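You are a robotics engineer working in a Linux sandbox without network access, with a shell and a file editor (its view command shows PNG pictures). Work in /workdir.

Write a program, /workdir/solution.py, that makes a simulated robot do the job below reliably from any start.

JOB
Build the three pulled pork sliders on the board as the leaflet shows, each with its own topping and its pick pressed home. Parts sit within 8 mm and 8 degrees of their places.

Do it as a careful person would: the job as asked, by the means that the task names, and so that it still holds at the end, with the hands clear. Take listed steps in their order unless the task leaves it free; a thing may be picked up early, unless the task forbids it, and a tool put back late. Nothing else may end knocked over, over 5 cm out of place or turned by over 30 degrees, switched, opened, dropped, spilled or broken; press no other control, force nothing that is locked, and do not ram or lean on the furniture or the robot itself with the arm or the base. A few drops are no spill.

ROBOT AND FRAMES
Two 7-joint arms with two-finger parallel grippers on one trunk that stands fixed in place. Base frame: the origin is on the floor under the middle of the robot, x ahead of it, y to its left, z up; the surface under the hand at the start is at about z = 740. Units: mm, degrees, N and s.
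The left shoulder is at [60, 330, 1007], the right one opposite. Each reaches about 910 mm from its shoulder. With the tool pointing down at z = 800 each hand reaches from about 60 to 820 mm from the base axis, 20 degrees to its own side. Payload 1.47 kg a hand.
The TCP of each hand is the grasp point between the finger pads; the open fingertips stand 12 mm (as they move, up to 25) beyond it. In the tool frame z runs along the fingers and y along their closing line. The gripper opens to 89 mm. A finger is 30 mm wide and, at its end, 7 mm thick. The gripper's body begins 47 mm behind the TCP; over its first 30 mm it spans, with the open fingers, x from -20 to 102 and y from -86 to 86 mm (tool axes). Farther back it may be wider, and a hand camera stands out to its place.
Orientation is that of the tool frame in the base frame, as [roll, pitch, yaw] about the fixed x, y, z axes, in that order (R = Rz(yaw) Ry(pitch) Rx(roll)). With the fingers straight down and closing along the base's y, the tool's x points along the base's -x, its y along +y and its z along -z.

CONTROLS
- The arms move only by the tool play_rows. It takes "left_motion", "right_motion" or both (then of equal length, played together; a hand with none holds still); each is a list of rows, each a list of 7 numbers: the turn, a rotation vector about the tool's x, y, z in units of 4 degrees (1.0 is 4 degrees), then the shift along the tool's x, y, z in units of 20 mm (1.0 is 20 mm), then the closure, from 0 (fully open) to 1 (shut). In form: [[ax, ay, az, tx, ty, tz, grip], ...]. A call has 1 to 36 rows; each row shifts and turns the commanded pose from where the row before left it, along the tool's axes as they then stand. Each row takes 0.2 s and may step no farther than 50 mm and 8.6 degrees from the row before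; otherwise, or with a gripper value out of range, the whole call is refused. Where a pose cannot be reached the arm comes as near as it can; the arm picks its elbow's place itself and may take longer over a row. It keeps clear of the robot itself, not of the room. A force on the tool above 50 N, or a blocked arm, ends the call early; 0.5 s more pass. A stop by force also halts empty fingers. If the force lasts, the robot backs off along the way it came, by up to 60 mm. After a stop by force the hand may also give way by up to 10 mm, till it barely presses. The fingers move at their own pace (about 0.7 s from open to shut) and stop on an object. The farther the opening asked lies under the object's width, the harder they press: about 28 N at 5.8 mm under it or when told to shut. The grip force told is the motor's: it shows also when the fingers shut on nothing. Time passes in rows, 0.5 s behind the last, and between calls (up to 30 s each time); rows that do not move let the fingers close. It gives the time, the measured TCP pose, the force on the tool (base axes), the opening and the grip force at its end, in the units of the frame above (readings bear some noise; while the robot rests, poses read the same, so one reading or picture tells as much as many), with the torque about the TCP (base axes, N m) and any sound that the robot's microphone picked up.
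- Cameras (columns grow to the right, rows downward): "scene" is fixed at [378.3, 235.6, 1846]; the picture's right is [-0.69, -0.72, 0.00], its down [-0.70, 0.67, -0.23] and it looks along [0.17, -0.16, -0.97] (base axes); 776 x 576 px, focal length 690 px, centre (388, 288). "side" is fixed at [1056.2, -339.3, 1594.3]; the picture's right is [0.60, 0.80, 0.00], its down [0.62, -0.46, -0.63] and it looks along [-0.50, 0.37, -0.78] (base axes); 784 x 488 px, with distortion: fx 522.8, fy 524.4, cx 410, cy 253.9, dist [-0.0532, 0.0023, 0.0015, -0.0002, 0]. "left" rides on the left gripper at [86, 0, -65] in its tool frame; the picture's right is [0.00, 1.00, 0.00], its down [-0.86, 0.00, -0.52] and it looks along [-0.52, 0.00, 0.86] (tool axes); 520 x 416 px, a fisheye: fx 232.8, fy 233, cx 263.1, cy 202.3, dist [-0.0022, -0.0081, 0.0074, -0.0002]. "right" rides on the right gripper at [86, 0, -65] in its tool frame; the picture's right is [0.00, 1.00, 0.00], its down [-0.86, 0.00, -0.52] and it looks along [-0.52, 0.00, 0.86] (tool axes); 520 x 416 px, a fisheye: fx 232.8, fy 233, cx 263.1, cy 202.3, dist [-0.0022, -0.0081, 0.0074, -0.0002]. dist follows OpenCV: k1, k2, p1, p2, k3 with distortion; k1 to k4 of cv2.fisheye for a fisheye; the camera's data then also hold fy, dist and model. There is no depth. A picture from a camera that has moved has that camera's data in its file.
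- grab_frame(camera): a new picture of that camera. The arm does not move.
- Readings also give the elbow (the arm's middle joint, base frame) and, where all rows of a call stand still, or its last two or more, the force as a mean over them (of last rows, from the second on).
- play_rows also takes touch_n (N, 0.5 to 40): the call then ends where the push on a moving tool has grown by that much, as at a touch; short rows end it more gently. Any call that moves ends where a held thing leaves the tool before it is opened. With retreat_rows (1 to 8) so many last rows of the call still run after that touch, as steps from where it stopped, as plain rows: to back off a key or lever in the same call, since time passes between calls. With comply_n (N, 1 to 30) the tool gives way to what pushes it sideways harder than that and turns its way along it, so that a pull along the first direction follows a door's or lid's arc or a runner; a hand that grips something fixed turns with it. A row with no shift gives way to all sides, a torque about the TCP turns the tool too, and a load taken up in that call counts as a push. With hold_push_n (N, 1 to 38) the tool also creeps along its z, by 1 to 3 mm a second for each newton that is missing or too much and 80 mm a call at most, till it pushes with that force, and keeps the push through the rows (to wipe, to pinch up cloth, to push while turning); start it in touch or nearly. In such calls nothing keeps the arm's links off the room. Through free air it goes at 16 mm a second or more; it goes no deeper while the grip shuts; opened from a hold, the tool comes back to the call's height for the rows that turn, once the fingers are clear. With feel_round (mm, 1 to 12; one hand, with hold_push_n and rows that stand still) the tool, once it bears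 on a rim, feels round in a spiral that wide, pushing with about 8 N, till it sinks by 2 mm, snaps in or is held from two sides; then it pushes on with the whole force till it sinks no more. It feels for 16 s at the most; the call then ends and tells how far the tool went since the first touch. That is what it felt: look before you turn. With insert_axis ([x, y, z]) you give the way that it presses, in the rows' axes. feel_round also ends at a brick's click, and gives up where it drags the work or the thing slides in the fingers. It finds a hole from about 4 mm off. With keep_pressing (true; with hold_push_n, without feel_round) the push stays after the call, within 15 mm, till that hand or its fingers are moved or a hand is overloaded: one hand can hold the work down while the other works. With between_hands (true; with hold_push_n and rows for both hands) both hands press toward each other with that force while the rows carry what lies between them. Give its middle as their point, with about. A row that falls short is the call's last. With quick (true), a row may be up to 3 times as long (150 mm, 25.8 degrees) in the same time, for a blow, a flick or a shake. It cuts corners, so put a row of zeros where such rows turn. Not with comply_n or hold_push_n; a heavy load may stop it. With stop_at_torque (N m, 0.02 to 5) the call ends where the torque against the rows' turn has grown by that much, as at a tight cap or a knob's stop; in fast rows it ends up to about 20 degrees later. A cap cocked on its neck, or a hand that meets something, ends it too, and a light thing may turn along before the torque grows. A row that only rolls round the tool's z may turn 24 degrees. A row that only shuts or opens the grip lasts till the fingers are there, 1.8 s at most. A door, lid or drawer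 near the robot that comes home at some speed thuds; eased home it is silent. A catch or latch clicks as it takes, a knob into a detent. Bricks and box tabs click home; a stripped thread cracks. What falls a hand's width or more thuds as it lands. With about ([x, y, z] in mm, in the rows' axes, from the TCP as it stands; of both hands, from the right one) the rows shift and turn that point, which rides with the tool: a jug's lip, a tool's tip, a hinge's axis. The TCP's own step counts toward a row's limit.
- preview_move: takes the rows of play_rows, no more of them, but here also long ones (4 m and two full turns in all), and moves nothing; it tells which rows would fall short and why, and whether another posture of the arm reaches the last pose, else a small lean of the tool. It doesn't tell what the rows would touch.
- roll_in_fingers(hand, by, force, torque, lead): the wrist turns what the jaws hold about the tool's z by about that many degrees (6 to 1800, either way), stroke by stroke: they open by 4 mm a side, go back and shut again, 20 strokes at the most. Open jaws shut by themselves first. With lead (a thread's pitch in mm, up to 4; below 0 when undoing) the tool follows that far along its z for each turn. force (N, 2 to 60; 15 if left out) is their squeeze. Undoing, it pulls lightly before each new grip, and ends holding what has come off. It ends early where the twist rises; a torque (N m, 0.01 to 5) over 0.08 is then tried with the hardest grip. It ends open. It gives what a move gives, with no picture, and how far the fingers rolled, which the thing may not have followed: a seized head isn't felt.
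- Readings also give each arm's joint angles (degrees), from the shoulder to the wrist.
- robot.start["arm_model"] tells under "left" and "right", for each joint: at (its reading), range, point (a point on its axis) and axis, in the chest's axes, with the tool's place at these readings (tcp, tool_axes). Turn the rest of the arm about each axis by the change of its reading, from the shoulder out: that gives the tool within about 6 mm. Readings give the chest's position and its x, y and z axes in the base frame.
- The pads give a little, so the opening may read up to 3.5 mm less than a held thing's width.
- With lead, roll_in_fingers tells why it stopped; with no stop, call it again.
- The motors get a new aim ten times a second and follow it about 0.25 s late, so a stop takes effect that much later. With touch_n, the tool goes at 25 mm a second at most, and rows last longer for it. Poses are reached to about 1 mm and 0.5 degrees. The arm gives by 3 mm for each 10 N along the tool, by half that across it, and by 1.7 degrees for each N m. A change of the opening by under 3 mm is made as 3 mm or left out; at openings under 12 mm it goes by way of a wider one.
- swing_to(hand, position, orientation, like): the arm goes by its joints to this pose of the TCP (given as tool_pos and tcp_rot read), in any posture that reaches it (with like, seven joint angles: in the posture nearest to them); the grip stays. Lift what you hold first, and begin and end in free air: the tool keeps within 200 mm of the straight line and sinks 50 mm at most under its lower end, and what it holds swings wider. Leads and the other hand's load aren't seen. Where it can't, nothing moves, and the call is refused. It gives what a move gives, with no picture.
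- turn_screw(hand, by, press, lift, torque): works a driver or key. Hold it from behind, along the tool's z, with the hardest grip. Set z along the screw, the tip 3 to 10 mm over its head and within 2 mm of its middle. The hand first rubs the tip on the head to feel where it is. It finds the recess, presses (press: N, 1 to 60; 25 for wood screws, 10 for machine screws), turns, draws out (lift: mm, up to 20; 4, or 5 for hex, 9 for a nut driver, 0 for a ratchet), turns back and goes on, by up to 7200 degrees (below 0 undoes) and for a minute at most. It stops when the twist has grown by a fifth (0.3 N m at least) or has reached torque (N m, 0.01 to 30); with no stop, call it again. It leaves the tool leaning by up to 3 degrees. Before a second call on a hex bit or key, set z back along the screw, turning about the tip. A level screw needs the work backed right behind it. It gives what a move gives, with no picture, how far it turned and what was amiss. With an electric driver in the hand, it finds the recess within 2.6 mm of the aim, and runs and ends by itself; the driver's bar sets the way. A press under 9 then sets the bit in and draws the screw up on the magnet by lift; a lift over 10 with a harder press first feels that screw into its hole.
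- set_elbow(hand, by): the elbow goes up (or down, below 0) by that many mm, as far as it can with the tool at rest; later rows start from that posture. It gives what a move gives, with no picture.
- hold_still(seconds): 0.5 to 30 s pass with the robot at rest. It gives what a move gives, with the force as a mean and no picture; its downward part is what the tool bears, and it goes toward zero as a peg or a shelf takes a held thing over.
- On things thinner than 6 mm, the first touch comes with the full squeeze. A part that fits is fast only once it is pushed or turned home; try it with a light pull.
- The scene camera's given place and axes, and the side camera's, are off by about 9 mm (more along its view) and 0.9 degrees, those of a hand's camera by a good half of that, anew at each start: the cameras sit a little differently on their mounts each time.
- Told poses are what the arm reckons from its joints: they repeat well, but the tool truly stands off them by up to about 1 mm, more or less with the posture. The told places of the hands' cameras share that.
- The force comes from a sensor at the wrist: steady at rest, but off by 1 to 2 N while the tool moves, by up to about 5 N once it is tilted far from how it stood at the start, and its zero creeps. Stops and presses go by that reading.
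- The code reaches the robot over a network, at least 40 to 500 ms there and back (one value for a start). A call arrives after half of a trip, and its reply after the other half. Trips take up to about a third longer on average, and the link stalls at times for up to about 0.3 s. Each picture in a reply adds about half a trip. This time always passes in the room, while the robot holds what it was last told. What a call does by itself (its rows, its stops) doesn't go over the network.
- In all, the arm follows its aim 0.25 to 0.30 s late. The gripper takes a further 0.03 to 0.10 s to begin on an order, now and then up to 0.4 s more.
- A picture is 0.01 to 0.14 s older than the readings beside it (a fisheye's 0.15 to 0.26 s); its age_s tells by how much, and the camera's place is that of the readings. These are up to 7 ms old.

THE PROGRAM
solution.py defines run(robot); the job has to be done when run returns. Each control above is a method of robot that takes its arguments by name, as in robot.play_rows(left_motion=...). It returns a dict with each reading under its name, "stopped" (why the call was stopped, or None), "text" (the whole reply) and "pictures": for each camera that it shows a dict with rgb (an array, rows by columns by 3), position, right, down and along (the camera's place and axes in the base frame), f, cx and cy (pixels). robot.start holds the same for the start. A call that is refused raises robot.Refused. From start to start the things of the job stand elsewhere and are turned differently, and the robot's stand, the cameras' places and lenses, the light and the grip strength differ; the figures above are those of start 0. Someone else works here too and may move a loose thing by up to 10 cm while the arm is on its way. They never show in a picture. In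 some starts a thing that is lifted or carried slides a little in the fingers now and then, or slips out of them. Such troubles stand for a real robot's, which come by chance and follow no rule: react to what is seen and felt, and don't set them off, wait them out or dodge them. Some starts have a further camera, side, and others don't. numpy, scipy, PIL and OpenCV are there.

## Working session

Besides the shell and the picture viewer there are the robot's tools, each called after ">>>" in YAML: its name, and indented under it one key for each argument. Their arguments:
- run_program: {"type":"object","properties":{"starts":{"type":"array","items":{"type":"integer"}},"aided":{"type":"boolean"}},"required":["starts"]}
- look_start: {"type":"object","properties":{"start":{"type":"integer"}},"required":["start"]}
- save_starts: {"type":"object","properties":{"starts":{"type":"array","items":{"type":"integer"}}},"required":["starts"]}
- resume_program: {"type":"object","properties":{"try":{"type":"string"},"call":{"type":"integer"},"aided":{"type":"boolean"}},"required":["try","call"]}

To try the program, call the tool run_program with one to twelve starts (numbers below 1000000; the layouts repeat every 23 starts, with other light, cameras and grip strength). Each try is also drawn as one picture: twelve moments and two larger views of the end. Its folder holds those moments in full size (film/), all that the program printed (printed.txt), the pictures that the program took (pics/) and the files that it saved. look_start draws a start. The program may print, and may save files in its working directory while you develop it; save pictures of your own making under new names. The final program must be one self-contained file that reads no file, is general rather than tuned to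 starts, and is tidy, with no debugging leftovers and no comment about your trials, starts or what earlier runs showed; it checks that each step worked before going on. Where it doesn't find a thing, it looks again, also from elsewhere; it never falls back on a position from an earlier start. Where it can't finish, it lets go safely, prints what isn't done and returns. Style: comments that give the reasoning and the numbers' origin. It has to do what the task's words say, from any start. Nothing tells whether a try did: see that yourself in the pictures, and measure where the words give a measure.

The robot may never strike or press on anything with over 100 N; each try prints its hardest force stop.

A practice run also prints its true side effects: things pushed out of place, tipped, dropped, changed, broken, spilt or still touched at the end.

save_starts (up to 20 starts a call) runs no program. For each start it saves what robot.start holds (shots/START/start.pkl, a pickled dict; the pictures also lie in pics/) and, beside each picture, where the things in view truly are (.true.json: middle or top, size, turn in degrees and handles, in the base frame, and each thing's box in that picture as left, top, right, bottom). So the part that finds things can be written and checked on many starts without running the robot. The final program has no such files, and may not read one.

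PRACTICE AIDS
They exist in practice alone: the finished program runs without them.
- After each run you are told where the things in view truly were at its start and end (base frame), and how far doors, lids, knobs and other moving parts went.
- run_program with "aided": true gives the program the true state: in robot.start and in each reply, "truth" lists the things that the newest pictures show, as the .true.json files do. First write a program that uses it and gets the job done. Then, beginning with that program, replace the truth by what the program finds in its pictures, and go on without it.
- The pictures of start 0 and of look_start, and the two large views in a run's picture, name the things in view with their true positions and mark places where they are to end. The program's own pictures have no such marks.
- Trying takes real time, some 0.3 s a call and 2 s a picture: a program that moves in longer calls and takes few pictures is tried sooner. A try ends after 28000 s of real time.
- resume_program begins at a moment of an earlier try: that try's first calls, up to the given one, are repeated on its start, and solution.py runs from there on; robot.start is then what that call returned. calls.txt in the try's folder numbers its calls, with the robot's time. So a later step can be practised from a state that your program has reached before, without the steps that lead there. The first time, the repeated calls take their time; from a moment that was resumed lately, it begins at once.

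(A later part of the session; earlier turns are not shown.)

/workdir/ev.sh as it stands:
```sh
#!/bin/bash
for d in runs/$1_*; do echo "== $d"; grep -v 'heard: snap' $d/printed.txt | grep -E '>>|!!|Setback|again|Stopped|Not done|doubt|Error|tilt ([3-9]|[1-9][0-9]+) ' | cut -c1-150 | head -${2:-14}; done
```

>>> run_program:
  starts: [7,8,11,12,13,14,15,16,17,18,19,20]
  aided: true

```text
start 7: the program ran to its end; ended at 635 s after 343 calls; force stops 0; side effects: none; picture: runs/015_start7/film.png
truly, at the start (base frame, mm): slider board middle [537.0, 4.0, 749.0], turned -133.0 degrees; bun bottom middle [560.0, 425.0, 752.0], turned -69.0 degrees; pulled pork portion middle [700.0, -249.0, 753.0], turned -85.0 degrees; coleslaw portion middle [546.0, -307.0, 749.0], turned -92.0 degrees; bun top middle [648.0, 459.0, 757.0], turned -69.0 degrees; bun bottom middle [591.0, 345.0, 752.0], turned -69.0 degrees; pulled pork portion middle [707.0, -334.0, 753.0], turned -85.0 degrees; pickle slice middle [544.0, -385.0, 749.0], turned -92.0 degrees; bun top middle [679.0, 379.0, 757.0], turned -69.0 degrees; bun bottom middle [622.0, 266.0, 752.0], turned -69.0 degrees; pulled pork portion middle [713.0, -419.0, 753.0], turned -85.0 degrees; onion slice middle [549.0, -229.0, 749.0], turned -92.0 degrees; bun top middle [709.0, 300.0, 757.0], turned -69.0 degrees; yellow pick middle [743.0, 73.0, 777.0], turned -96.0 degrees; green pick middle [738.0, 28.0, 777.0], turned -96.0 degrees; purple pick middle [748.0, 118.0, 777.0], turned -96.0 degrees
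truly, at the end (base frame, mm): slider board middle [537.0, 4.0, 749.0], turned -133.0 degrees; bun bottom middle [475.0, -60.0, 766.0], turned -123.0 degrees; pulled pork portion middle [597.0, 67.0, 783.0], turned -55.0 degrees; coleslaw portion middle [597.0, 68.0, 797.0], turned 172.0 degrees; bun top middle [475.0, -58.0, 815.0], turned -122.0 degrees; bun bottom middle [535.0, 4.0, 766.0], turned -90.0 degrees; pulled pork portion middle [537.0, 4.0, 783.0], turned -44.0 degrees; pickle slice middle [538.0, 4.0, 796.0], turned -50.0 degrees; bun top middle [537.0, 4.0, 815.0], turned -91.0 degrees; bun bottom middle [596.0, 68.0, 766.0], turned -88.0 degrees; pulled pork portion middle [476.0, -59.0, 783.0], turned -60.0 degrees; onion slice middle [476.0, -61.0, 797.0], turned -71.0 degrees; bun top middle [598.0, 68.0, 815.0], turned -92.0 degrees; yellow pick middle [598.0, 68.0, 838.0], turned -102.0 degrees; green pick middle [537.0, 4.0, 837.0], turned -107.0 degrees; purple pick middle [475.0, -58.0, 838.0], turned -122.0 degrees
                                                                                                                                                                                                                                                                                                                                                                                                                                                                                                                                                                                                                                                                                                                                                                                                                                                                                                                                                                                                                                                                                                                                                                                                                                                                                                                                                                                         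                                                                                                                                                                                                                                                                                                                                                                                                                                                                                                                                                                                                                                                                                                                                                                                                                                                                                                                                                                                                                                                                                                                                                                                                         .

start 8: the program ran to its end; ended at 640 s after 356 calls; force stops 0; side effects: none; picture: runs/015_start8/film.png
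truly, at the start (base frame, mm): slider board middle [505.0, 75.0, 749.0], turned 31.0 degrees; bun bottom middle [540.0, 455.0, 752.0], turned -74.0 degrees; pulled pork portion middle [662.0, -144.0, 753.0], turned -81.0 degrees; coleslaw portion middle [447.0, -207.0, 749.0], turned -61.0 degrees; bun top middle [631.0, 481.0, 757.0], turned -74.0 degrees; bun bottom middle [564.0, 374.0, 752.0], turned -74.0 degrees; pulled pork portion middle [674.0, -228.0, 753.0], turned -81.0 degrees; pickle slice middle [486.0, -275.0, 749.0], turned -61.0 degrees; bun top middle [654.0, 399.0, 757.0], turned -74.0 degrees; bun bottom middle [587.0, 292.0, 752.0], turned -74.0 degrees; pulled pork portion middle [687.0, -312.0, 753.0], turned -81.0 degrees; onion slice middle [409.0, -140.0, 749.0], turned -61.0 degrees; bun top middle [677.0, 318.0, 757.0], turned -74.0 degrees; yellow pick middle [733.0, 9.0, 777.0], turned -124.0 degrees; green pick middle [708.0, -28.0, 777.0], turned -124.0 degrees; purple pick middle [758.0, 47.0, 777.0], turned -124.0 degrees
truly, at the end (base frame, mm): slider board middle [505.0, 75.0, 749.0], turned 31.0 degrees; bun bottom middle [428.0, 30.0, 766.0], turned -128.0 degrees; pulled pork portion middle [582.0, 122.0, 783.0], turned -58.0 degrees; coleslaw portion middle [581.0, 120.0, 797.0], turned -37.0 degrees; bun top middle [430.0, 31.0, 815.0], turned -128.0 degrees; bun bottom middle [504.0, 75.0, 766.0], turned -93.0 degrees; pulled pork portion middle [503.0, 77.0, 783.0], turned -49.0 degrees; pickle slice middle [506.0, 76.0, 796.0], turned -25.0 degrees; bun top middle [506.0, 77.0, 814.0], turned -109.0 degrees; bun bottom middle [579.0, 121.0, 766.0], turned -77.0 degrees; pulled pork portion middle [429.0, 27.0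, 783.0], turned -84.0 degrees; onion slice middle [430.0, 30.0, 797.0], turned -44.0 degrees; bun top middle [582.0, 122.0, 815.0], turned -79.0 degrees; yellow pick middle [582.0, 122.0, 838.0], turned -111.0 degrees; green pick middle [506.0, 77.0, 837.0], turned -107.0 degrees; purple pick middle [430.0, 31.0, 838.0], turned -140.0 degrees
                                                                                                                                                                                                                                                                                                                                                                                                                                                                                                                                                                                                                                                                                                                                                                                                                                                                                                                                                                                                                                                                                                                                                                                                                                                                                                                                                                                                                                                                                                                                                                                                                                                                                                                                                                                                                                                                                                                                                                                                                                                                                                                                      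                                                                                                                                                                                                                                                                                                                                                                                                                                                            .

start 11: the program ran to its end; ended at 465 s after 317 calls; force stops 0; side effects: none; picture: runs/015_start11/film.png
truly, at the start (base frame, mm): slider board middle [542.0, 42.0, 749.0], turned -150.0 degrees; bun bottom middle [620.0, 510.0, 752.0], turned -109.0 degrees; pulled pork portion middle [701.0, -173.0, 753.0], turned -86.0 degrees; coleslaw portion middle [511.0, -265.0, 749.0], turned -84.0 degrees; bun top middle [709.0, 479.0, 757.0], turned -109.0 degrees; bun bottom middle [592.0, 430.0, 752.0], turned -109.0 degrees; pulled pork portion middle [706.0, -258.0, 753.0], turned -86.0 degrees; pickle slice middle [520.0, -343.0, 749.0], turned -84.0 degrees; bun top middle [681.0, 399.0, 757.0], turned -109.0 degrees; bun bottom middle [564.0, 350.0, 752.0], turned -109.0 degrees; pulled pork portion middle [712.0, -343.0, 753.0], turned -86.0 degrees; onion slice middle [502.0, -187.0, 749.0], turned -84.0 degrees; bun top middle [653.0, 319.0, 757.0], turned -109.0 degrees; yellow pick middle [739.0, 91.0, 777.0], turned -85.0 degrees; green pick middle [743.0, 46.0, 777.0], turned -85.0 degrees; purple pick middle [735.0, 136.0, 777.0], turned -85.0 degrees
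truly, at the end (base frame, mm): slider board middle [542.0, 42.0, 749.0], turned -150.0 degrees; bun bottom middle [465.0, -1.0, 766.0], turned -167.0 degrees; pulled pork portion middle [620.0, 87.0, 783.0], turned -64.0 degrees; coleslaw portion middle [618.0, 88.0, 797.0], turned -56.0 degrees; bun top middle [467.0, -2.0, 815.0], turned -162.0 degrees; bun bottom middle [541.0, 42.0, 766.0], turned -149.0 degrees; pulled pork portion middle [542.0, 43.0, 783.0], turned -55.0 degrees; pickle slice middle [543.0, 42.0, 797.0], turned -45.0 degrees; bun top middle [541.0, 44.0, 815.0], turned -147.0 degrees; bun bottom middle [618.0, 87.0, 766.0], turned -135.0 degrees; pulled pork portion middle [465.0, -2.0, 783.0], turned -45.0 degrees; onion slice middle [467.0, -1.0, 797.0], turned -62.0 degrees; bun top middle [618.0, 87.0, 815.0], turned -130.0 degrees; yellow pick middle [618.0, 87.0, 838.0], turned -73.0 degrees; green pick middle [541.0, 44.0, 838.0], turned -93.0 degrees; purple pick middle [467.0, -2.0, 838.0], turned -107.0 degrees
                                                                                                                                                                                                                                                                                                                                                                                                                                                                                                                                                                                                                                                                                                                                                                                                                                                                                                                                                                                                                                                                                                                                                                                                                                                                                                                                                                                      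                                                                                                                                                                                                                                                                                                                                                                                                                                                                                                                                                                                                                                                                                                                                                                                                                                                                                                                                                                                                                                                                                                                                                                                                            .

start 12: the program ran to its end; ended at 539 s after 362 calls; force stops 0; side effects: none; picture: runs/015_start12/film.png
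truly, at the start (base frame, mm): slider board middle [559.0, 111.0, 749.0], turned -156.0 degrees; bun bottom middle [548.0, 463.0, 752.0], turned -68.0 degrees; pulled pork portion middle [667.0, -151.0, 753.0], turned -83.0 degrees; coleslaw portion middle [453.0, -193.0, 749.0], turned -85.0 degrees; bun top middle [635.0, 499.0, 757.0], turned -68.0 degrees; bun bottom middle [580.0, 385.0, 752.0], turned -68.0 degrees; pulled pork portion middle [678.0, -235.0, 753.0], turned -83.0 degrees; pickle slice middle [459.0, -271.0, 749.0], turned -85.0 degrees; bun top middle [667.0, 420.0, 757.0], turned -68.0 degrees; bun bottom middle [612.0, 306.0, 752.0], turned -68.0 degrees; pulled pork portion middle [689.0, -319.0, 753.0], turned -83.0 degrees; onion slice middle [447.0, -116.0, 749.0], turned -85.0 degrees; bun top middle [699.0, 341.0, 757.0], turned -68.0 degrees; yellow pick middle [768.0, 14.0, 777.0], turned -98.0 degrees; green pick middle [761.0, -30.0, 777.0], turned -98.0 degrees; purple pick middle [774.0, 59.0, 777.0], turned -98.0 degrees
truly, at the end (base frame, mm): slider board middle [559.0, 111.0, 749.0], turned -156.0 degrees; bun bottom middle [477.0, 75.0, 766.0], turned -114.0 degrees; pulled pork portion middle [641.0, 146.0, 783.0], turned -92.0 degrees; coleslaw portion middle [640.0, 146.0, 797.0], turned -63.0 degrees; bun top middle [477.0, 73.0, 815.0], turned -115.0 degrees; bun bottom middle [559.0, 111.0, 766.0], turned -83.0 degrees; pulled pork portion middle [559.0, 110.0, 783.0], turned -51.0 degrees; pickle slice middle [560.0, 110.0, 797.0], turned -45.0 degrees; bun top middle [561.0, 111.0, 815.0], turned -101.0 degrees; bun bottom middle [638.0, 147.0, 766.0], turned -82.0 degrees; pulled pork portion middle [478.0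, 74.0, 783.0], turned -40.0 degrees; onion slice middle [477.0, 75.0, 797.0], turned -70.0 degrees; bun top middle [641.0, 147.0, 815.0], turned -87.0 degrees; yellow pick middle [641.0, 147.0, 838.0], turned -92.0 degrees; green pick middle [561.0, 111.0, 838.0], turned -77.0 degrees; purple pick middle [478.0, 73.0, 838.0], turned -111.0 degrees
                                                                                                                                                                                                                                                                                                                                                                                                                                                                                                                                                                                                                                                                                                                                                                                                                                                                                                                                                                                                                                                                                                                                                                                                                                                                                                                                                                                                                                                                                                                                                                                                                                                                                                                                                                                                                                                                                                                                                                                                                                                                                                                                 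                                                                                                                                                                                                                                                                                                                                                                                                                                                                 .

start 13: the program ran to its end; ended at 541 s after 361 calls; force stops 0; side effects: ws heel1 broken; picture: runs/015_start13/film.png
truly, at the start (base frame, mm): slider board middle [517.0, 80.0, 749.0], turned -162.0 degrees; bun bottom middle [512.0, 433.0, 752.0], turned -97.0 degrees; pulled pork portion middle [702.0, -231.0, 753.0], turned -69.0 degrees; coleslaw portion middle [527.0, -232.0, 749.0], turned -86.0 degrees; bun top middle [605.0, 421.0, 757.0], turned -97.0 degrees; bun bottom middle [501.0, 348.0, 752.0], turned -97.0 degrees; pulled pork portion middle [732.0, -311.0, 753.0], turned -69.0 degrees; pickle slice middle [533.0, -310.0, 749.0], turned -86.0 degrees; bun top middle [594.0, 337.0, 757.0], turned -97.0 degrees; bun bottom middle [490.0, 264.0, 752.0], turned -97.0 degrees; pulled pork portion middle [763.0, -390.0, 753.0], turned -69.0 degrees; onion slice middle [522.0, -154.0, 749.0], turned -86.0 degrees; bun top middle [584.0, 252.0, 757.0], turned -97.0 degrees; yellow pick middle [784.0, 140.0, 777.0], turned -59.0 degrees; green pick middle [808.0, 102.0, 777.0], turned -59.0 degrees; purple pick middle [761.0, 179.0, 777.0], turned -59.0 degrees
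truly, at the end (base frame, mm): slider board middle [517.0, 80.0, 749.0], turned -162.0 degrees; bun bottom middle [517.0, 80.0, 766.0], turned -173.0 degrees; pulled pork portion middle [602.0, 109.0, 783.0], turned -40.0 degrees; coleslaw portion middle [605.0, 106.0, 797.0], turned -27.0 degrees; bun top middle [605.0, 421.0, 757.0], turned -97.0 degrees; bun bottom middle [532.0, 164.0, 755.0], turned -120.0 degrees; pulled pork portion middle [506.0, 169.0, 761.0], turned -4.0 degrees; pickle slice middle [473.0, 45.0, 763.0], turned -24.0 degrees; bun top middle [594.0, 337.0, 757.0], turned -97.0 degrees; bun bottom middle [601.0, 108.0, 766.0], turned -111.0 degrees; pulled pork portion middle [405.0, 123.0, 760.0], turned -38.0 degrees; onion slice middle [525.0, -147.0, 749.0], turned -87.0 degrees; bun top middle [584.0, 252.0, 757.0], turned -97.0 degrees; yellow pick middle [784.0, 140.0, 777.0], turned -59.0 degrees; green pick middle [808.0, 102.0, 777.0], turned -59.0 degrees; purple pick middle [761.0, 179.0, 777.0], turned -59.0 degrees
                                                                                                                                                                                                                                                                                                                                                                                                                                                                                                                                                                                                                                                                                                                                                                                                                                                                                                                                                                                                                                                                                                                                                                                                                                                                                                                                                                             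                                                                                                                                                                                                                                                                                                                                                                                                                                                                                                                                                                                                                                                                                                                                                                                                                                                                                                                                                                                                                                                                                                                                                                                                                     .

start 14: the program ran to its end; ended at 498 s after 322 calls; force stops 0; side effects: none; picture: runs/015_start14/film.png
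truly, at the start (base frame, mm): slider board middle [539.0, 40.0, 749.0], turned 20.0 degrees; bun bottom middle [663.0, 427.0, 752.0], turned -110.0 degrees; pulled pork portion middle [681.0, -236.0, 753.0], turned -79.0 degrees; coleslaw portion middle [520.0, -246.0, 749.0], turned -101.0 degrees; bun top middle [751.0, 395.0, 757.0], turned -110.0 degrees; bun bottom middle [634.0, 347.0, 752.0], turned -110.0 degrees; pulled pork portion middle [696.0, -320.0, 753.0], turned -79.0 degrees; pickle slice middle [506.0, -323.0, 749.0], turned -101.0 degrees; bun top middle [722.0, 315.0, 757.0], turned -110.0 degrees; bun bottom middle [605.0, 268.0, 752.0], turned -110.0 degrees; pulled pork portion middle [712.0, -404.0, 753.0], turned -79.0 degrees; onion slice middle [535.0, -169.0, 749.0], turned -101.0 degrees; bun top middle [694.0, 236.0, 757.0], turned -110.0 degrees; yellow pick middle [754.0, 54.0, 777.0], turned -85.0 degrees; green pick middle [758.0, 9.0, 777.0], turned -85.0 degrees; purple pick middle [750.0, 98.0, 777.0], turned -85.0 degrees
truly, at the end (base frame, mm): slider board middle [539.0, 40.0, 749.0], turned 20.0 degrees; bun bottom middle [456.0, 9.0, 766.0], turned -157.0 degrees; pulled pork portion middle [623.0, 70.0, 783.0], turned -53.0 degrees; coleslaw portion middle [624.0, 69.0, 797.0], turned -76.0 degrees; bun top middle [457.0, 8.0, 815.0], turned -155.0 degrees; bun bottom middle [537.0, 39.0, 766.0], turned -143.0 degrees; pulled pork portion middle [540.0, 38.0, 783.0], turned -42.0 degrees; pickle slice middle [541.0, 38.0, 796.0], turned -63.0 degrees; bun top middle [541.0, 39.0, 815.0], turned -139.0 degrees; bun bottom middle [621.0, 71.0, 766.0], turned -127.0 degrees; pulled pork portion middle [456.0, 8.0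, 783.0], turned -33.0 degrees; onion slice middle [456.0, 9.0, 797.0], turned -79.0 degrees; bun top middle [623.0, 70.0, 815.0], turned -126.0 degrees; yellow pick middle [623.0, 70.0, 838.0], turned -74.0 degrees; green pick middle [541.0, 39.0, 837.0], turned -91.0 degrees; purple pick middle [457.0, 8.0, 838.0], turned -105.0 degrees
                                                                                                                                                                                                                                                                                                                                                                                                                                                                                                                                                                                                                                                                                                                                                                                                                                                                                                                                                                                                                                                                                                                                                                                                                                                                                                                                                                                                                                                                                                                                                                                                                                                                                                                                                                                                                                                                                                                                                                                                                                                                                                                                           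                                                                                                                                                                                                                                                                                                                                                                                                                                                       .

start 15: the program ran to its end; ended at 255 s after 170 calls; force stops 0; side effects: none; picture: runs/015_start15/film.png
truly, at the start (base frame, mm): slider board middle [498.0, 22.0, 749.0], turned 37.0 degrees; bun bottom middle [575.0, 430.0, 752.0], turned -92.0 degrees; pulled pork portion middle [708.0, -202.0, 753.0], turned -85.0 degrees; coleslaw portion middle [525.0, -267.0, 749.0], turned -75.0 degrees; bun top middle [669.0, 427.0, 757.0], turned -92.0 degrees; bun bottom middle [572.0, 345.0, 752.0], turned -92.0 degrees; pulled pork portion middle [715.0, -286.0, 753.0], turned -85.0 degrees; pickle slice middle [545.0, -343.0, 749.0], turned -75.0 degrees; bun top middle [666.0, 342.0, 757.0], turned -92.0 degrees; bun bottom middle [569.0, 260.0, 752.0], turned -92.0 degrees; pulled pork portion middle [723.0, -371.0, 753.0], turned -85.0 degrees; onion slice middle [505.0, -192.0, 749.0], turned -75.0 degrees; bun top middle [663.0, 257.0, 757.0], turned -92.0 degrees; yellow pick middle [730.0, 40.0, 777.0], turned -99.0 degrees; green pick middle [723.0, -5.0, 777.0], turned -99.0 degrees; purple pick middle [736.0, 84.0, 777.0], turned -99.0 degrees
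truly, at the end (base frame, mm): slider board middle [498.0, 22.0, 749.0], turned 37.0 degrees; bun bottom middle [427.0, -30.0, 766.0], turned -146.0 degrees; pulled pork portion middle [568.0, 71.0, 784.0], turned -64.0 degrees; coleslaw portion middle [525.0, -267.0, 749.0], turned -75.0 degrees; bun top middle [669.0, 427.0, 757.0], turned -92.0 degrees; bun bottom middle [474.0, 73.0, 766.0], turned -132.0 degrees; pulled pork portion middle [598.0, -33.0, 770.0], turned -59.0 degrees; pickle slice middle [545.0, -343.0, 749.0], turned -75.0 degrees; bun top middle [666.0, 342.0, 757.0], turned -92.0 degrees; bun bottom middle [535.0, 109.0, 766.0], turned -108.0 degrees; pulled pork portion middle [642.0, -106.0, 759.0], turned -59.0 degrees; onion slice middle [505.0, -192.0, 749.0], turned -75.0 degrees; bun top middle [663.0, 257.0, 757.0], turned -92.0 degrees; yellow pick middle [730.0, 40.0, 777.0], turned -99.0 degrees; green pick middle [723.0, -5.0, 777.0], turned -99.0 degrees; purple pick middle [736.0, 84.0, 777.0], turned -99.0 degrees
                                                                                                                                                                                                                                                                                                                                                                                                                                                                                                                                                                                                                                                                                                                                                                                                                                                                                                                                                                                                                                                                                                                                                                                                                                                                                                                                                                              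                                                                                                                                                                                                                                                                                                                                                                                                                                                                                                                                                                                                                                                                                                                                                                                                                                                                                                                                                                                                                                                                                                                                                                                                                    .

start 16: the program ran to its end; ended at 530 s after 331 calls; force stops 0; side effects: none; picture: runs/015_start16/film.png
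truly, at the start (base frame, mm): slider board middle [525.0, 123.0, 749.0], turned -162.0 degrees; bun bottom middle [675.0, 537.0, 752.0], turned -89.0 degrees; pulled pork portion middle [697.0, -117.0, 753.0], turned -82.0 degrees; coleslaw portion middle [524.0, -126.0, 749.0], turned -102.0 degrees; bun top middle [769.0, 539.0, 757.0], turned -89.0 degrees; bun bottom middle [677.0, 453.0, 752.0], turned -89.0 degrees; pulled pork portion middle [708.0, -202.0, 753.0], turned -82.0 degrees; pickle slice middle [508.0, -202.0, 749.0], turned -102.0 degrees; bun top middle [771.0, 455.0, 757.0], turned -89.0 degrees; bun bottom middle [679.0, 368.0, 752.0], turned -89.0 degrees; pulled pork portion middle [720.0, -286.0, 753.0], turned -82.0 degrees; onion slice middle [541.0, -49.0, 749.0], turned -102.0 degrees; bun top middle [772.0, 370.0, 757.0], turned -89.0 degrees; yellow pick middle [765.0, 139.0, 777.0], turned -122.0 degrees; green pick middle [741.0, 101.0, 777.0], turned -122.0 degrees; purple pick middle [789.0, 177.0, 777.0], turned -122.0 degrees
truly, at the end (base frame, mm): slider board middle [525.0, 123.0, 749.0], turned -162.0 degrees; bun bottom middle [441.0, 95.0, 766.0], turned -139.0 degrees; pulled pork portion middle [610.0, 150.0, 783.0], turned -60.0 degrees; coleslaw portion middle [611.0, 149.0, 797.0], turned -85.0 degrees; bun top middle [439.0, 97.0, 815.0], turned -134.0 degrees; bun bottom middle [523.0, 122.0, 766.0], turned -124.0 degrees; pulled pork portion middle [524.0, 121.0, 783.0], turned -51.0 degrees; pickle slice middle [527.0, 123.0, 797.0], turned -74.0 degrees; bun top middle [523.0, 122.0, 815.0], turned -124.0 degrees; bun bottom middle [608.0, 150.0, 766.0], turned -110.0 degrees; pulled pork portion middle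 [440.0, 95.0, 783.0], turned -37.0 degrees; onion slice middle [441.0, 95.0, 797.0], turned -85.0 degrees; bun top middle [609.0, 150.0, 815.0], turned -111.0 degrees; yellow pick middle [609.0, 150.0, 838.0], turned -125.0 degrees; green pick middle [523.0, 122.0, 838.0], turned -127.0 degrees; purple pick middle [439.0, 97.0, 838.0], turned -143.0 degrees
                                                                                                                                                                                                                                                                                                                                                                                                                                                                                                                                                                                                                                                                                                                                                                                                                                                                                                                                                                                                                                                                                                                                                                                                                                                                                                                                                                                                                                                                                                                                                                                                                                                                                                                                                                                                                                                                                                                                                                                                                                                                                                                       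                                                                                                                                                                                                                                                                                                                                                                                                                                                                           .

start 17: the program ran to its end; ended at 486 s after 316 calls; force stops 0; side effects: none; picture: runs/015_start17/film.png
truly, at the start (base frame, mm): slider board middle [519.0, 100.0, 749.0], turned 68.0 degrees; bun bottom middle [670.0, 530.0, 752.0], turned -107.0 degrees; pulled pork portion middle [767.0, -88.0, 753.0], turned -101.0 degrees; coleslaw portion middle [558.0, -207.0, 749.0], turned -81.0 degrees; bun top middle [760.0, 502.0, 757.0], turned -107.0 degrees; bun bottom middle [645.0, 449.0, 752.0], turned -107.0 degrees; pulled pork portion middle [751.0, -171.0, 753.0], turned -101.0 degrees; pickle slice middle [570.0, -284.0, 749.0], turned -81.0 degrees; bun top middle [734.0, 421.0, 757.0], turned -107.0 degrees; bun bottom middle [620.0, 368.0, 752.0], turned -107.0 degrees; pulled pork portion middle [735.0, -255.0, 753.0], turned -101.0 degrees; onion slice middle [545.0, -130.0, 749.0], turned -81.0 degrees; bun top middle [709.0, 340.0, 757.0], turned -107.0 degrees; yellow pick middle [742.0, 154.0, 777.0], turned -74.0 degrees; green pick middle [754.0, 111.0, 777.0], turned -74.0 degrees; purple pick middle [729.0, 197.0, 777.0], turned -74.0 degrees
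truly, at the end (base frame, mm): slider board middle [519.0, 100.0, 749.0], turned 68.0 degrees; bun bottom middle [485.0, 19.0, 766.0], turned -161.0 degrees; pulled pork portion middle [553.0, 182.0, 783.0], turned -74.0 degrees; coleslaw portion middle [554.0, 182.0, 797.0], turned -49.0 degrees; bun top middle [487.0, 19.0, 815.0], turned -160.0 degrees; bun bottom middle [518.0, 100.0, 766.0], turned -145.0 degrees; pulled pork portion middle [518.0, 102.0, 783.0], turned -70.0 degrees; pickle slice middle [520.0, 101.0, 797.0], turned -42.0 degrees; bun top middle [521.0, 100.0, 815.0], turned -142.0 degrees; bun bottom middle [552.0, 182.0, 766.0], turned -129.0 degrees; pulled pork portion middle [484.0, 17.0, 783.0], turned -65.0 degrees; onion slice middle [485.0, 18.0, 797.0], turned -63.0 degrees; bun top middle [555.0, 182.0, 815.0], turned -125.0 degrees; yellow pick middle [555.0, 182.0, 838.0], turned -76.0 degrees; green pick middle [521.0, 100.0, 838.0], turned -85.0 degrees; purple pick middle [487.0, 19.0, 838.0], turned -99.0 degrees
                                                                                                                                                                                                                                                                                                                                                                                                                                                                                                                                                                                                                                                                                                                                                                                                                                                                                                                                                                                                                                                                                                                                                                                                                                                                                                                                                                              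                                                                                                                                                                                                                                                                                                                                                                                                                                                                                                                                                                                                                                                                                                                                                                                                                                                                                                                                                                                                                                                                                                                                                                                                                    .

start 18: the program ran to its end; ended at 509 s after 325 calls; force stops 0; side effects: none; picture: runs/015_start18/film.png
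truly, at the start (base frame, mm): slider board middle [555.0, 63.0, 749.0], turned -148.0 degrees; bun bottom middle [623.0, 463.0, 752.0], turned -75.0 degrees; pulled pork portion middle [741.0, -175.0, 753.0], turned -89.0 degrees; coleslaw portion middle [586.0, -252.0, 749.0], turned -95.0 degrees; bun top middle [714.0, 487.0, 757.0], turned -75.0 degrees; bun bottom middle [645.0, 381.0, 752.0], turned -75.0 degrees; pulled pork portion middle [743.0, -259.0, 753.0], turned -89.0 degrees; pickle slice middle [579.0, -330.0, 749.0], turned -95.0 degrees; bun top middle [736.0, 405.0, 757.0], turned -75.0 degrees; bun bottom middle [667.0, 299.0, 752.0], turned -75.0 degrees; pulled pork portion middle [745.0, -344.0, 753.0], turned -89.0 degrees; onion slice middle [592.0, -174.0, 749.0], turned -95.0 degrees; bun top middle [758.0, 323.0, 757.0], turned -75.0 degrees; yellow pick middle [756.0, 18.0, 777.0], turned -84.0 degrees; green pick middle [761.0, -27.0, 777.0], turned -84.0 degrees; purple pick middle [751.0, 63.0, 777.0], turned -84.0 degrees
truly, at the end (base frame, mm): slider board middle [555.0, 63.0, 749.0], turned -148.0 degrees; bun bottom middle [478.0, 18.0, 766.0], turned -125.0 degrees; pulled pork portion middle [630.0, 107.0, 783.0], turned -63.0 degrees; coleslaw portion middle [631.0, 109.0, 797.0], turned -65.0 degrees; bun top middle [481.0, 17.0, 815.0], turned -125.0 degrees; bun bottom middle [554.0, 62.0, 766.0], turned -109.0 degrees; pulled pork portion middle [554.0, 63.0, 783.0], turned -56.0 degrees; pickle slice middle [557.0, 63.0, 797.0], turned -57.0 degrees; bun top middle [555.0, 63.0, 815.0], turned -109.0 degrees; bun bottom middle [630.0, 111.0, 766.0], turned -79.0 degrees; pulled pork portion middle [480.0,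 18.0, 783.0], turned -48.0 degrees; onion slice middle [481.0, 17.0, 797.0], turned -72.0 degrees; bun top middle [632.0, 110.0, 815.0], turned -78.0 degrees; yellow pick middle [632.0, 110.0, 838.0], turned -81.0 degrees; green pick middle [555.0, 63.0, 838.0], turned -69.0 degrees; purple pick middle [481.0, 17.0, 838.0], turned -99.0 degrees
                                                                                                                                                                                                                                                                                                                                                                                                                                                                                                                                                                                                                                                                                                                                                                                                                                                                                                                                                                                                                                                                                                                                                                                                                                                                                                                                                                                                                                                                                                                                                                                                                                                                                                                                                                                                                                                                                                                                                                                                                                                                                                                                    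                                                                                                                                                                                                                                                                                                                                                                                                                                                              .

start 19: the program ran to its end; ended at 531 s after 337 calls; force stops 0; side effects: none; picture: runs/015_start19/film.png
truly, at the start (base frame, mm): slider board middle [585.0, 60.0, 749.0], turned 125.0 degrees; bun bottom middle [650.0, 473.0, 752.0], turned -82.0 degrees; pulled pork portion middle [735.0, -184.0, 753.0], turned -92.0 degrees; coleslaw portion middle [576.0, -262.0, 749.0], turned -97.0 degrees; bun top middle [743.0, 487.0, 757.0], turned -82.0 degrees; bun bottom middle [662.0, 389.0, 752.0], turned -82.0 degrees; pulled pork portion middle [733.0, -269.0, 753.0], turned -92.0 degrees; pickle slice middle [566.0, -339.0, 749.0], turned -97.0 degrees; bun top middle [755.0, 403.0, 757.0], turned -82.0 degrees; bun bottom middle [675.0, 305.0, 752.0], turned -82.0 degrees; pulled pork portion middle [730.0, -354.0, 753.0], turned -92.0 degrees; onion slice middle [586.0, -185.0, 749.0], turned -97.0 degrees; bun top middle [768.0, 319.0, 757.0], turned -82.0 degrees; yellow pick middle [771.0, 19.0, 777.0], turned -93.0 degrees; green pick middle [769.0, -26.0, 777.0], turned -93.0 degrees; purple pick middle [774.0, 64.0, 777.0], turned -93.0 degrees
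truly, at the end (base frame, mm): slider board middle [585.0, 60.0, 749.0], turned 125.0 degrees; bun bottom middle [534.0, 134.0, 766.0], turned -119.0 degrees; pulled pork portion middle [636.0, -14.0, 783.0], turned -73.0 degrees; coleslaw portion middle [534.0, 131.0, 797.0], turned -60.0 degrees; bun top middle [534.0, 133.0, 815.0], turned -118.0 degrees; bun bottom middle [585.0, 61.0, 766.0], turned -114.0 degrees; pulled pork portion middle [584.0, 60.0, 783.0], turned -62.0 degrees; pickle slice middle [584.0, 62.0, 796.0], turned -59.0 degrees; bun top middle [586.0, 62.0, 814.0], turned -109.0 degrees; bun bottom middle [638.0, -10.0, 766.0], turned -94.0 degrees; pulled pork portion middle [533.0, 131.0, 783.0], turned -50.0 degrees; onion slice middle [636.0, -14.0, 797.0], turned -84.0 degrees; bun top middle [638.0, -12.0, 815.0], turned -109.0 degrees; yellow pick middle [534.0, 133.0, 838.0], turned -92.0 degrees; green pick middle [586.0, 62.0, 837.0], turned -80.0 degrees; purple pick middle [638.0, -12.0, 838.0], turned -104.0 degrees
                                                                                                                                                                                                                                                                                                                                                                                                                                                                                                                                                                                                                                                                                                                                                                                                                                                                                                                                                                                                                                                                                                                                                                                                                                                                                                                                                                              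                                                                                                                                                                                                                                                                                                                                                                                                                                                                                                                                                                                                                                                                                                                                                                                                                                                                                                                                                                                                                                                                                                                                                                                                                    .

start 20: the program ran to its end; ended at 566 s after 326 calls; force stops 0; side effects: none; picture: runs/015_start20/film.png
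truly, at the start (base frame, mm): slider board middle [516.0, 60.0, 749.0], turned 21.0 degrees; bun bottom middle [620.0, 483.0, 752.0], turned -117.0 degrees; pulled pork portion middle [766.0, -170.0, 753.0], turned -94.0 degrees; coleslaw portion middle [547.0, -228.0, 749.0], turned -85.0 degrees; bun top middle [703.0, 440.0, 757.0], turned -117.0 degrees; bun bottom middle [581.0, 407.0, 752.0], turned -117.0 degrees; pulled pork portion middle [761.0, -255.0, 753.0], turned -94.0 degrees; pickle slice middle [554.0, -305.0, 749.0], turned -85.0 degrees; bun top middle [665.0, 364.0, 757.0], turned -117.0 degrees; bun bottom middle [542.0, 331.0, 752.0], turned -117.0 degrees; pulled pork portion middle [755.0, -340.0, 753.0], turned -94.0 degrees; onion slice middle [541.0, -150.0, 749.0], turned -85.0 degrees; bun top middle [626.0, 289.0, 757.0], turned -117.0 degrees; yellow pick middle [735.0, 71.0, 777.0], turned -92.0 degrees; green pick middle [733.0, 26.0, 777.0], turned -92.0 degrees; purple pick middle [737.0, 116.0, 777.0], turned -92.0 degrees
truly, at the end (base frame, mm): slider board middle [516.0, 60.0, 749.0], turned 21.0 degrees; bun bottom middle [432.0, 29.0, 766.0], turned -173.0 degrees; pulled pork portion middle [599.0, 90.0, 783.0], turned -68.0 degrees; coleslaw portion middle [599.0, 91.0, 797.0], turned -59.0 degrees; bun top middle [434.0, 28.0, 815.0], turned -164.0 degrees; bun bottom middle [515.0, 58.0, 766.0], turned -156.0 degrees; pulled pork portion middle [516.0, 60.0, 783.0], turned -60.0 degrees; pickle slice middle [516.0, 57.0, 796.0], turned -47.0 degrees; bun top middle [518.0, 59.0, 814.0], turned -152.0 degrees; bun bottom middle [600.0, 91.0, 766.0], turned -141.0 degrees; pulled pork portion middle [432.0,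 30.0, 783.0], turned -49.0 degrees; onion slice middle [434.0, 27.0, 797.0], turned -61.0 degrees; bun top middle [601.0, 91.0, 815.0], turned -137.0 degrees; yellow pick middle [601.0, 91.0, 838.0], turned -96.0 degrees; green pick middle [518.0, 59.0, 837.0], turned -98.0 degrees; purple pick middle [434.0, 28.0, 838.0], turned -114.0 degrees
                                                                                                                                                                                                                                                                                                                                                                                                                                                                                                                                                                                                                                                                                                                                                                                                                                                                                                                                                                                                                                                                                                                                                                                                                                                                                                                                                                                                                                                                                                                                                                                                                                                                                                                                                                                                                                                                                                                                                                                                                                                                                                                                    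                                                                                                                                                                                                                                                                                                                                                                                                                                                              .
```

```bash
cd /workdir; ./ev.sh 015 9 | cut -c1-170; echo; awk '$1>=95 && $1<=150' runs/015_start15/printed.txt | cut -c1-150
```

```text
== runs/015_start11
== runs/015_start12
 93   142    >> stopped in row 8 (right hand): the held thing left the tool; the commanded  (50.7, 0.1, [641.6, -21.0, 794.3])
 93   142 Setback: the pulled pork slipped out of the fingers
104   156    >> stopped in row 12 (right hand): the force on the tool changed by as much as (68.1, 0.0, [653.1, -66.1, 775.8])
104   156 Setback: the fingers met something beside the pulled pork
112   167    >> stopped in row 12 (right hand): the force on the tool changed by as much as (68.1, 0.0, [652.8, -65.7, 775.6])
112   167 Setback: the fingers met something beside the pulled pork
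170   253    >> stopped in row 17 (right hand): the held thing left the tool; the commanded (46.8, 2.5, [587.8, 107.2, 832.2])
187   277    >> stopped in row 17 (right hand): the held thing left the tool; the commanded (40.8, 0.1, [516.9, 22.0, 831.9])
187   277 Setback: the pickle slipped out of the fingers
== runs/015_start13
139   212    >> stopped in row 11 (right hand): the held thing left the tool; the commanded (45.6, 0.1, [559.9, -48.5, 794.8])
139   212 Setback: the coleslaw slipped out of the fingers
144   217    ~ AT coleslaw portion [559.0, -90.0, 752.0] tilt 17 pic 39
150   225    >> stopped in row 10 (right hand): the force on the tool changed by as much as (63.6, 0.0, [555.5, -91.8, 775.5])
150   225 Setback: the fingers met something beside the coleslaw
161   239    ~ held coleslaw portion [552.0, 70.0, 815.0] tilt 20 pic 44
176   261    >> stopped in row 18 (right hand): the held thing left the tool; the commanded (40.8, 0.0, [469.3, 36.9, 833.6])
176   261 Setback: the pickle slipped out of the fingers
182   273    ~ AT pickle slice [473.0, 41.0, 779.0] tilt 53 pic 48
== runs/015_start14
173   270    >> stopped in row 2 (right hand): the held thing left the tool; the commanded  (48.0, 2.6, [534.5, -169.0, 773.8])
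209   326    >> stopped in row 2 (left hand): the held thing left the tool; the commanded p (53.0, 8.4, [721.5, 315.6, 773.3])
== runs/015_start15
 96   151    >> stopped in row 5 (right hand): the held thing left the tool; the commanded  (50.8, 0.0, [666.3, -125.9, 793.5])
 96   151 Setback: the pulled pork slipped out of the fingers
113   173    ~ held pulled pork portion [520.0, 34.0, 791.0] tilt 5 pic 30
113   173    ~ AT pulled pork portion [591.0, -46.0, 770.0] tilt 7 pic 30
113   173    ~ AT pulled pork portion [640.0, -114.0, 759.0] tilt 7 pic 30
113   173   site in doubt None
116   176    ~ held pulled pork portion [529.0, 42.0, 891.0] tilt 5 pic 31
118   178    ~ held pulled pork portion [521.0, 36.0, 791.0] tilt 6 pic 32
121   182    >> stopped in row 4 (right hand): the force on the tool changed by as much as  (52.8, 3.0, [566.7, 71.3, 812.5])
== runs/015_start16
123   207 Setback: the pulled pork did not get to its place
234   381    >> stopped in row 2 (left hand): the held thing left the tool; the commanded p (51.1, 4.1, [767.2, 537.7, 773.5])
== runs/015_start17
== runs/015_start18
126   203   site in doubt [ 555.2   63.7 -148.2]
== runs/015_start19
181   276    >> stopped in row 2 (right hand): the held thing left the tool; the commanded  (47.6, 4.8, [575.2, -262.0, 773.2])
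231   359    >> stopped in row 2 (left hand): the held thing left the tool; the commanded p (53.2, 8.2, [740.6, 487.1, 773.5])
== runs/015_start20
143   259    >> stopped in row 2 (right hand): the held thing left the tool; the commanded  (46.7, 2.1, [545.6, -228.4, 773.9])
176   313    >> stopped in row 2 (right hand): the held thing left the tool; the commanded  (48.0, 2.0, [538.5, -150.6, 774.3])
== runs/015_start7
150   284    >> stopped in row 15 (right hand): the held thing left the tool; the commanded (45.6, 0.1, [555.3, -4.1, 830.9])
150   284 Setback: the coleslaw slipped out of the fingers
157   296    ~ AT coleslaw portion [607.0, -75.0, 745.0] tilt 180 pic 42
166   311    ~ held coleslaw portion [546.0, 30.0, 810.0] tilt 179 pic 45
173   322    ~ AT coleslaw portion [597.0, 68.0, 797.0] tilt 180 pic 46
180   336    >> stopped in row 2 (right hand): the held thing left the tool; the commanded  (41.5, 1.3, [541.3, -383.3, 774.6])
246   457    >> stopped in row 2 (left hand): the held thing left the tool; the commanded p (51.1, 6.8, [647.1, 457.3, 773.8])
== runs/015_start8
125   229    >> stopped in row 8 (right hand): the held thing left the tool; the commanded  (51.7, 0.0, [611.1, -179.9, 794.1])
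125   229 Setback: the pulled pork slipped out of the fingers
138   251 Setback: the pulled pork slipped out of the fingers
143   258    ~ AT pulled pork portion [633.0, -175.0, 757.0] tilt 10 pic 38
154   281    ~ held pulled pork portion [387.0, -11.0, 799.0] tilt 10 pic 42

 95   149   grip 52.8 3.4 [-0.5 -0.6  0.6]
 96   151    >> stopped in row 5 (right hand): the held thing left the tool; the commanded  (50.8, 0.0, [666.3, -125.9, 793.5])
 96   151 Setback: the pulled pork slipped out of the fingers
101   156    ~ AT pulled pork portion [700.0, -183.0, 753.0] tilt 0 pic 27
106   162   found pulled pork [ 699.6 -180.5  741.7] on 744.0 miss 0.2 swell 0.0 support 0.92
108   166   settling 55.2 7.9
109   167   settling 55.2 7.5
110   168   settling 55.2 7.8
111   170   grip 55.2 7.4 [-1.1 -0.6  0.6]
113   173    ~ held pulled pork portion [520.0, 34.0, 791.0] tilt 5 pic 30
113   173    ~ AT bun bottom [461.0, 53.0, 766.0] tilt 0 pic 30
113   173    ~ AT pulled pork portion [591.0, -46.0, 770.0] tilt 7 pic 30
113   173    ~ AT bun bottom [535.0, 106.0, 766.0] tilt 0 pic 30
113   173    ~ AT pulled pork portion [640.0, -114.0, 759.0] tilt 7 pic 30
113   173   site in doubt None
116   176    ~ held pulled pork portion [529.0, 42.0, 891.0] tilt 5 pic 31
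118   178    ~ held pulled pork portion [521.0, 36.0, 791.0] tilt 6 pic 32
118   178   held (([ 3.2, -1.5,  0. ]), (-0.9), (0.77)) 52.8 2.8
121   182    >> stopped in row 4 (right hand): the force on the tool changed by as much as  (52.8, 3.0, [566.7, 71.3, 812.5])
125   186    ~ AT pulled pork portion [568.0, 71.0, 784.0] tilt 7 pic 33
125   186    ~ AT bun bottom [474.0, 73.0, 767.0] tilt 2 pic 33
125   186    ~ AT pulled pork portion [598.0, -35.0, 770.0] tilt 7 pic 33
125   186    ~ AT bun bottom [535.0, 109.0, 766.0] tilt 1 pic 33
125   186    ~ AT pulled pork portion [641.0, -106.0, 759.0] tilt 7 pic 33
125   186   inspect 0 pulled pork [-0.9 -2.7] swell 0.4 support 0.94
134   197   found pulled pork [ 641.4 -105.2  749.6] on 744.0 miss 0.5 swell 1.0 support 0.92
135   200    >> stopped in row 11 (right hand): the force on the tool changed by as much as (68.5, 0.0, [639.0, -104.7, 779.4])
135   200 Setback: the fingers met something beside the pulled pork
142   207   found pulled pork [ 641.8 -104.9  750. ] on 744.0 miss 0.4 swell 1.1 support 0.92
143   211    >> stopped in row 12 (right hand): the force on the tool changed by as much as (67.6, 0.0, [639.6, -103.7, 778.5])
143   211 Setback: the fingers met something beside the pulled pork
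150   219   found pulled pork [ 641.2 -104.6  748.7] on 744.0 miss 0.2 swell 0.9 support 0.94
```

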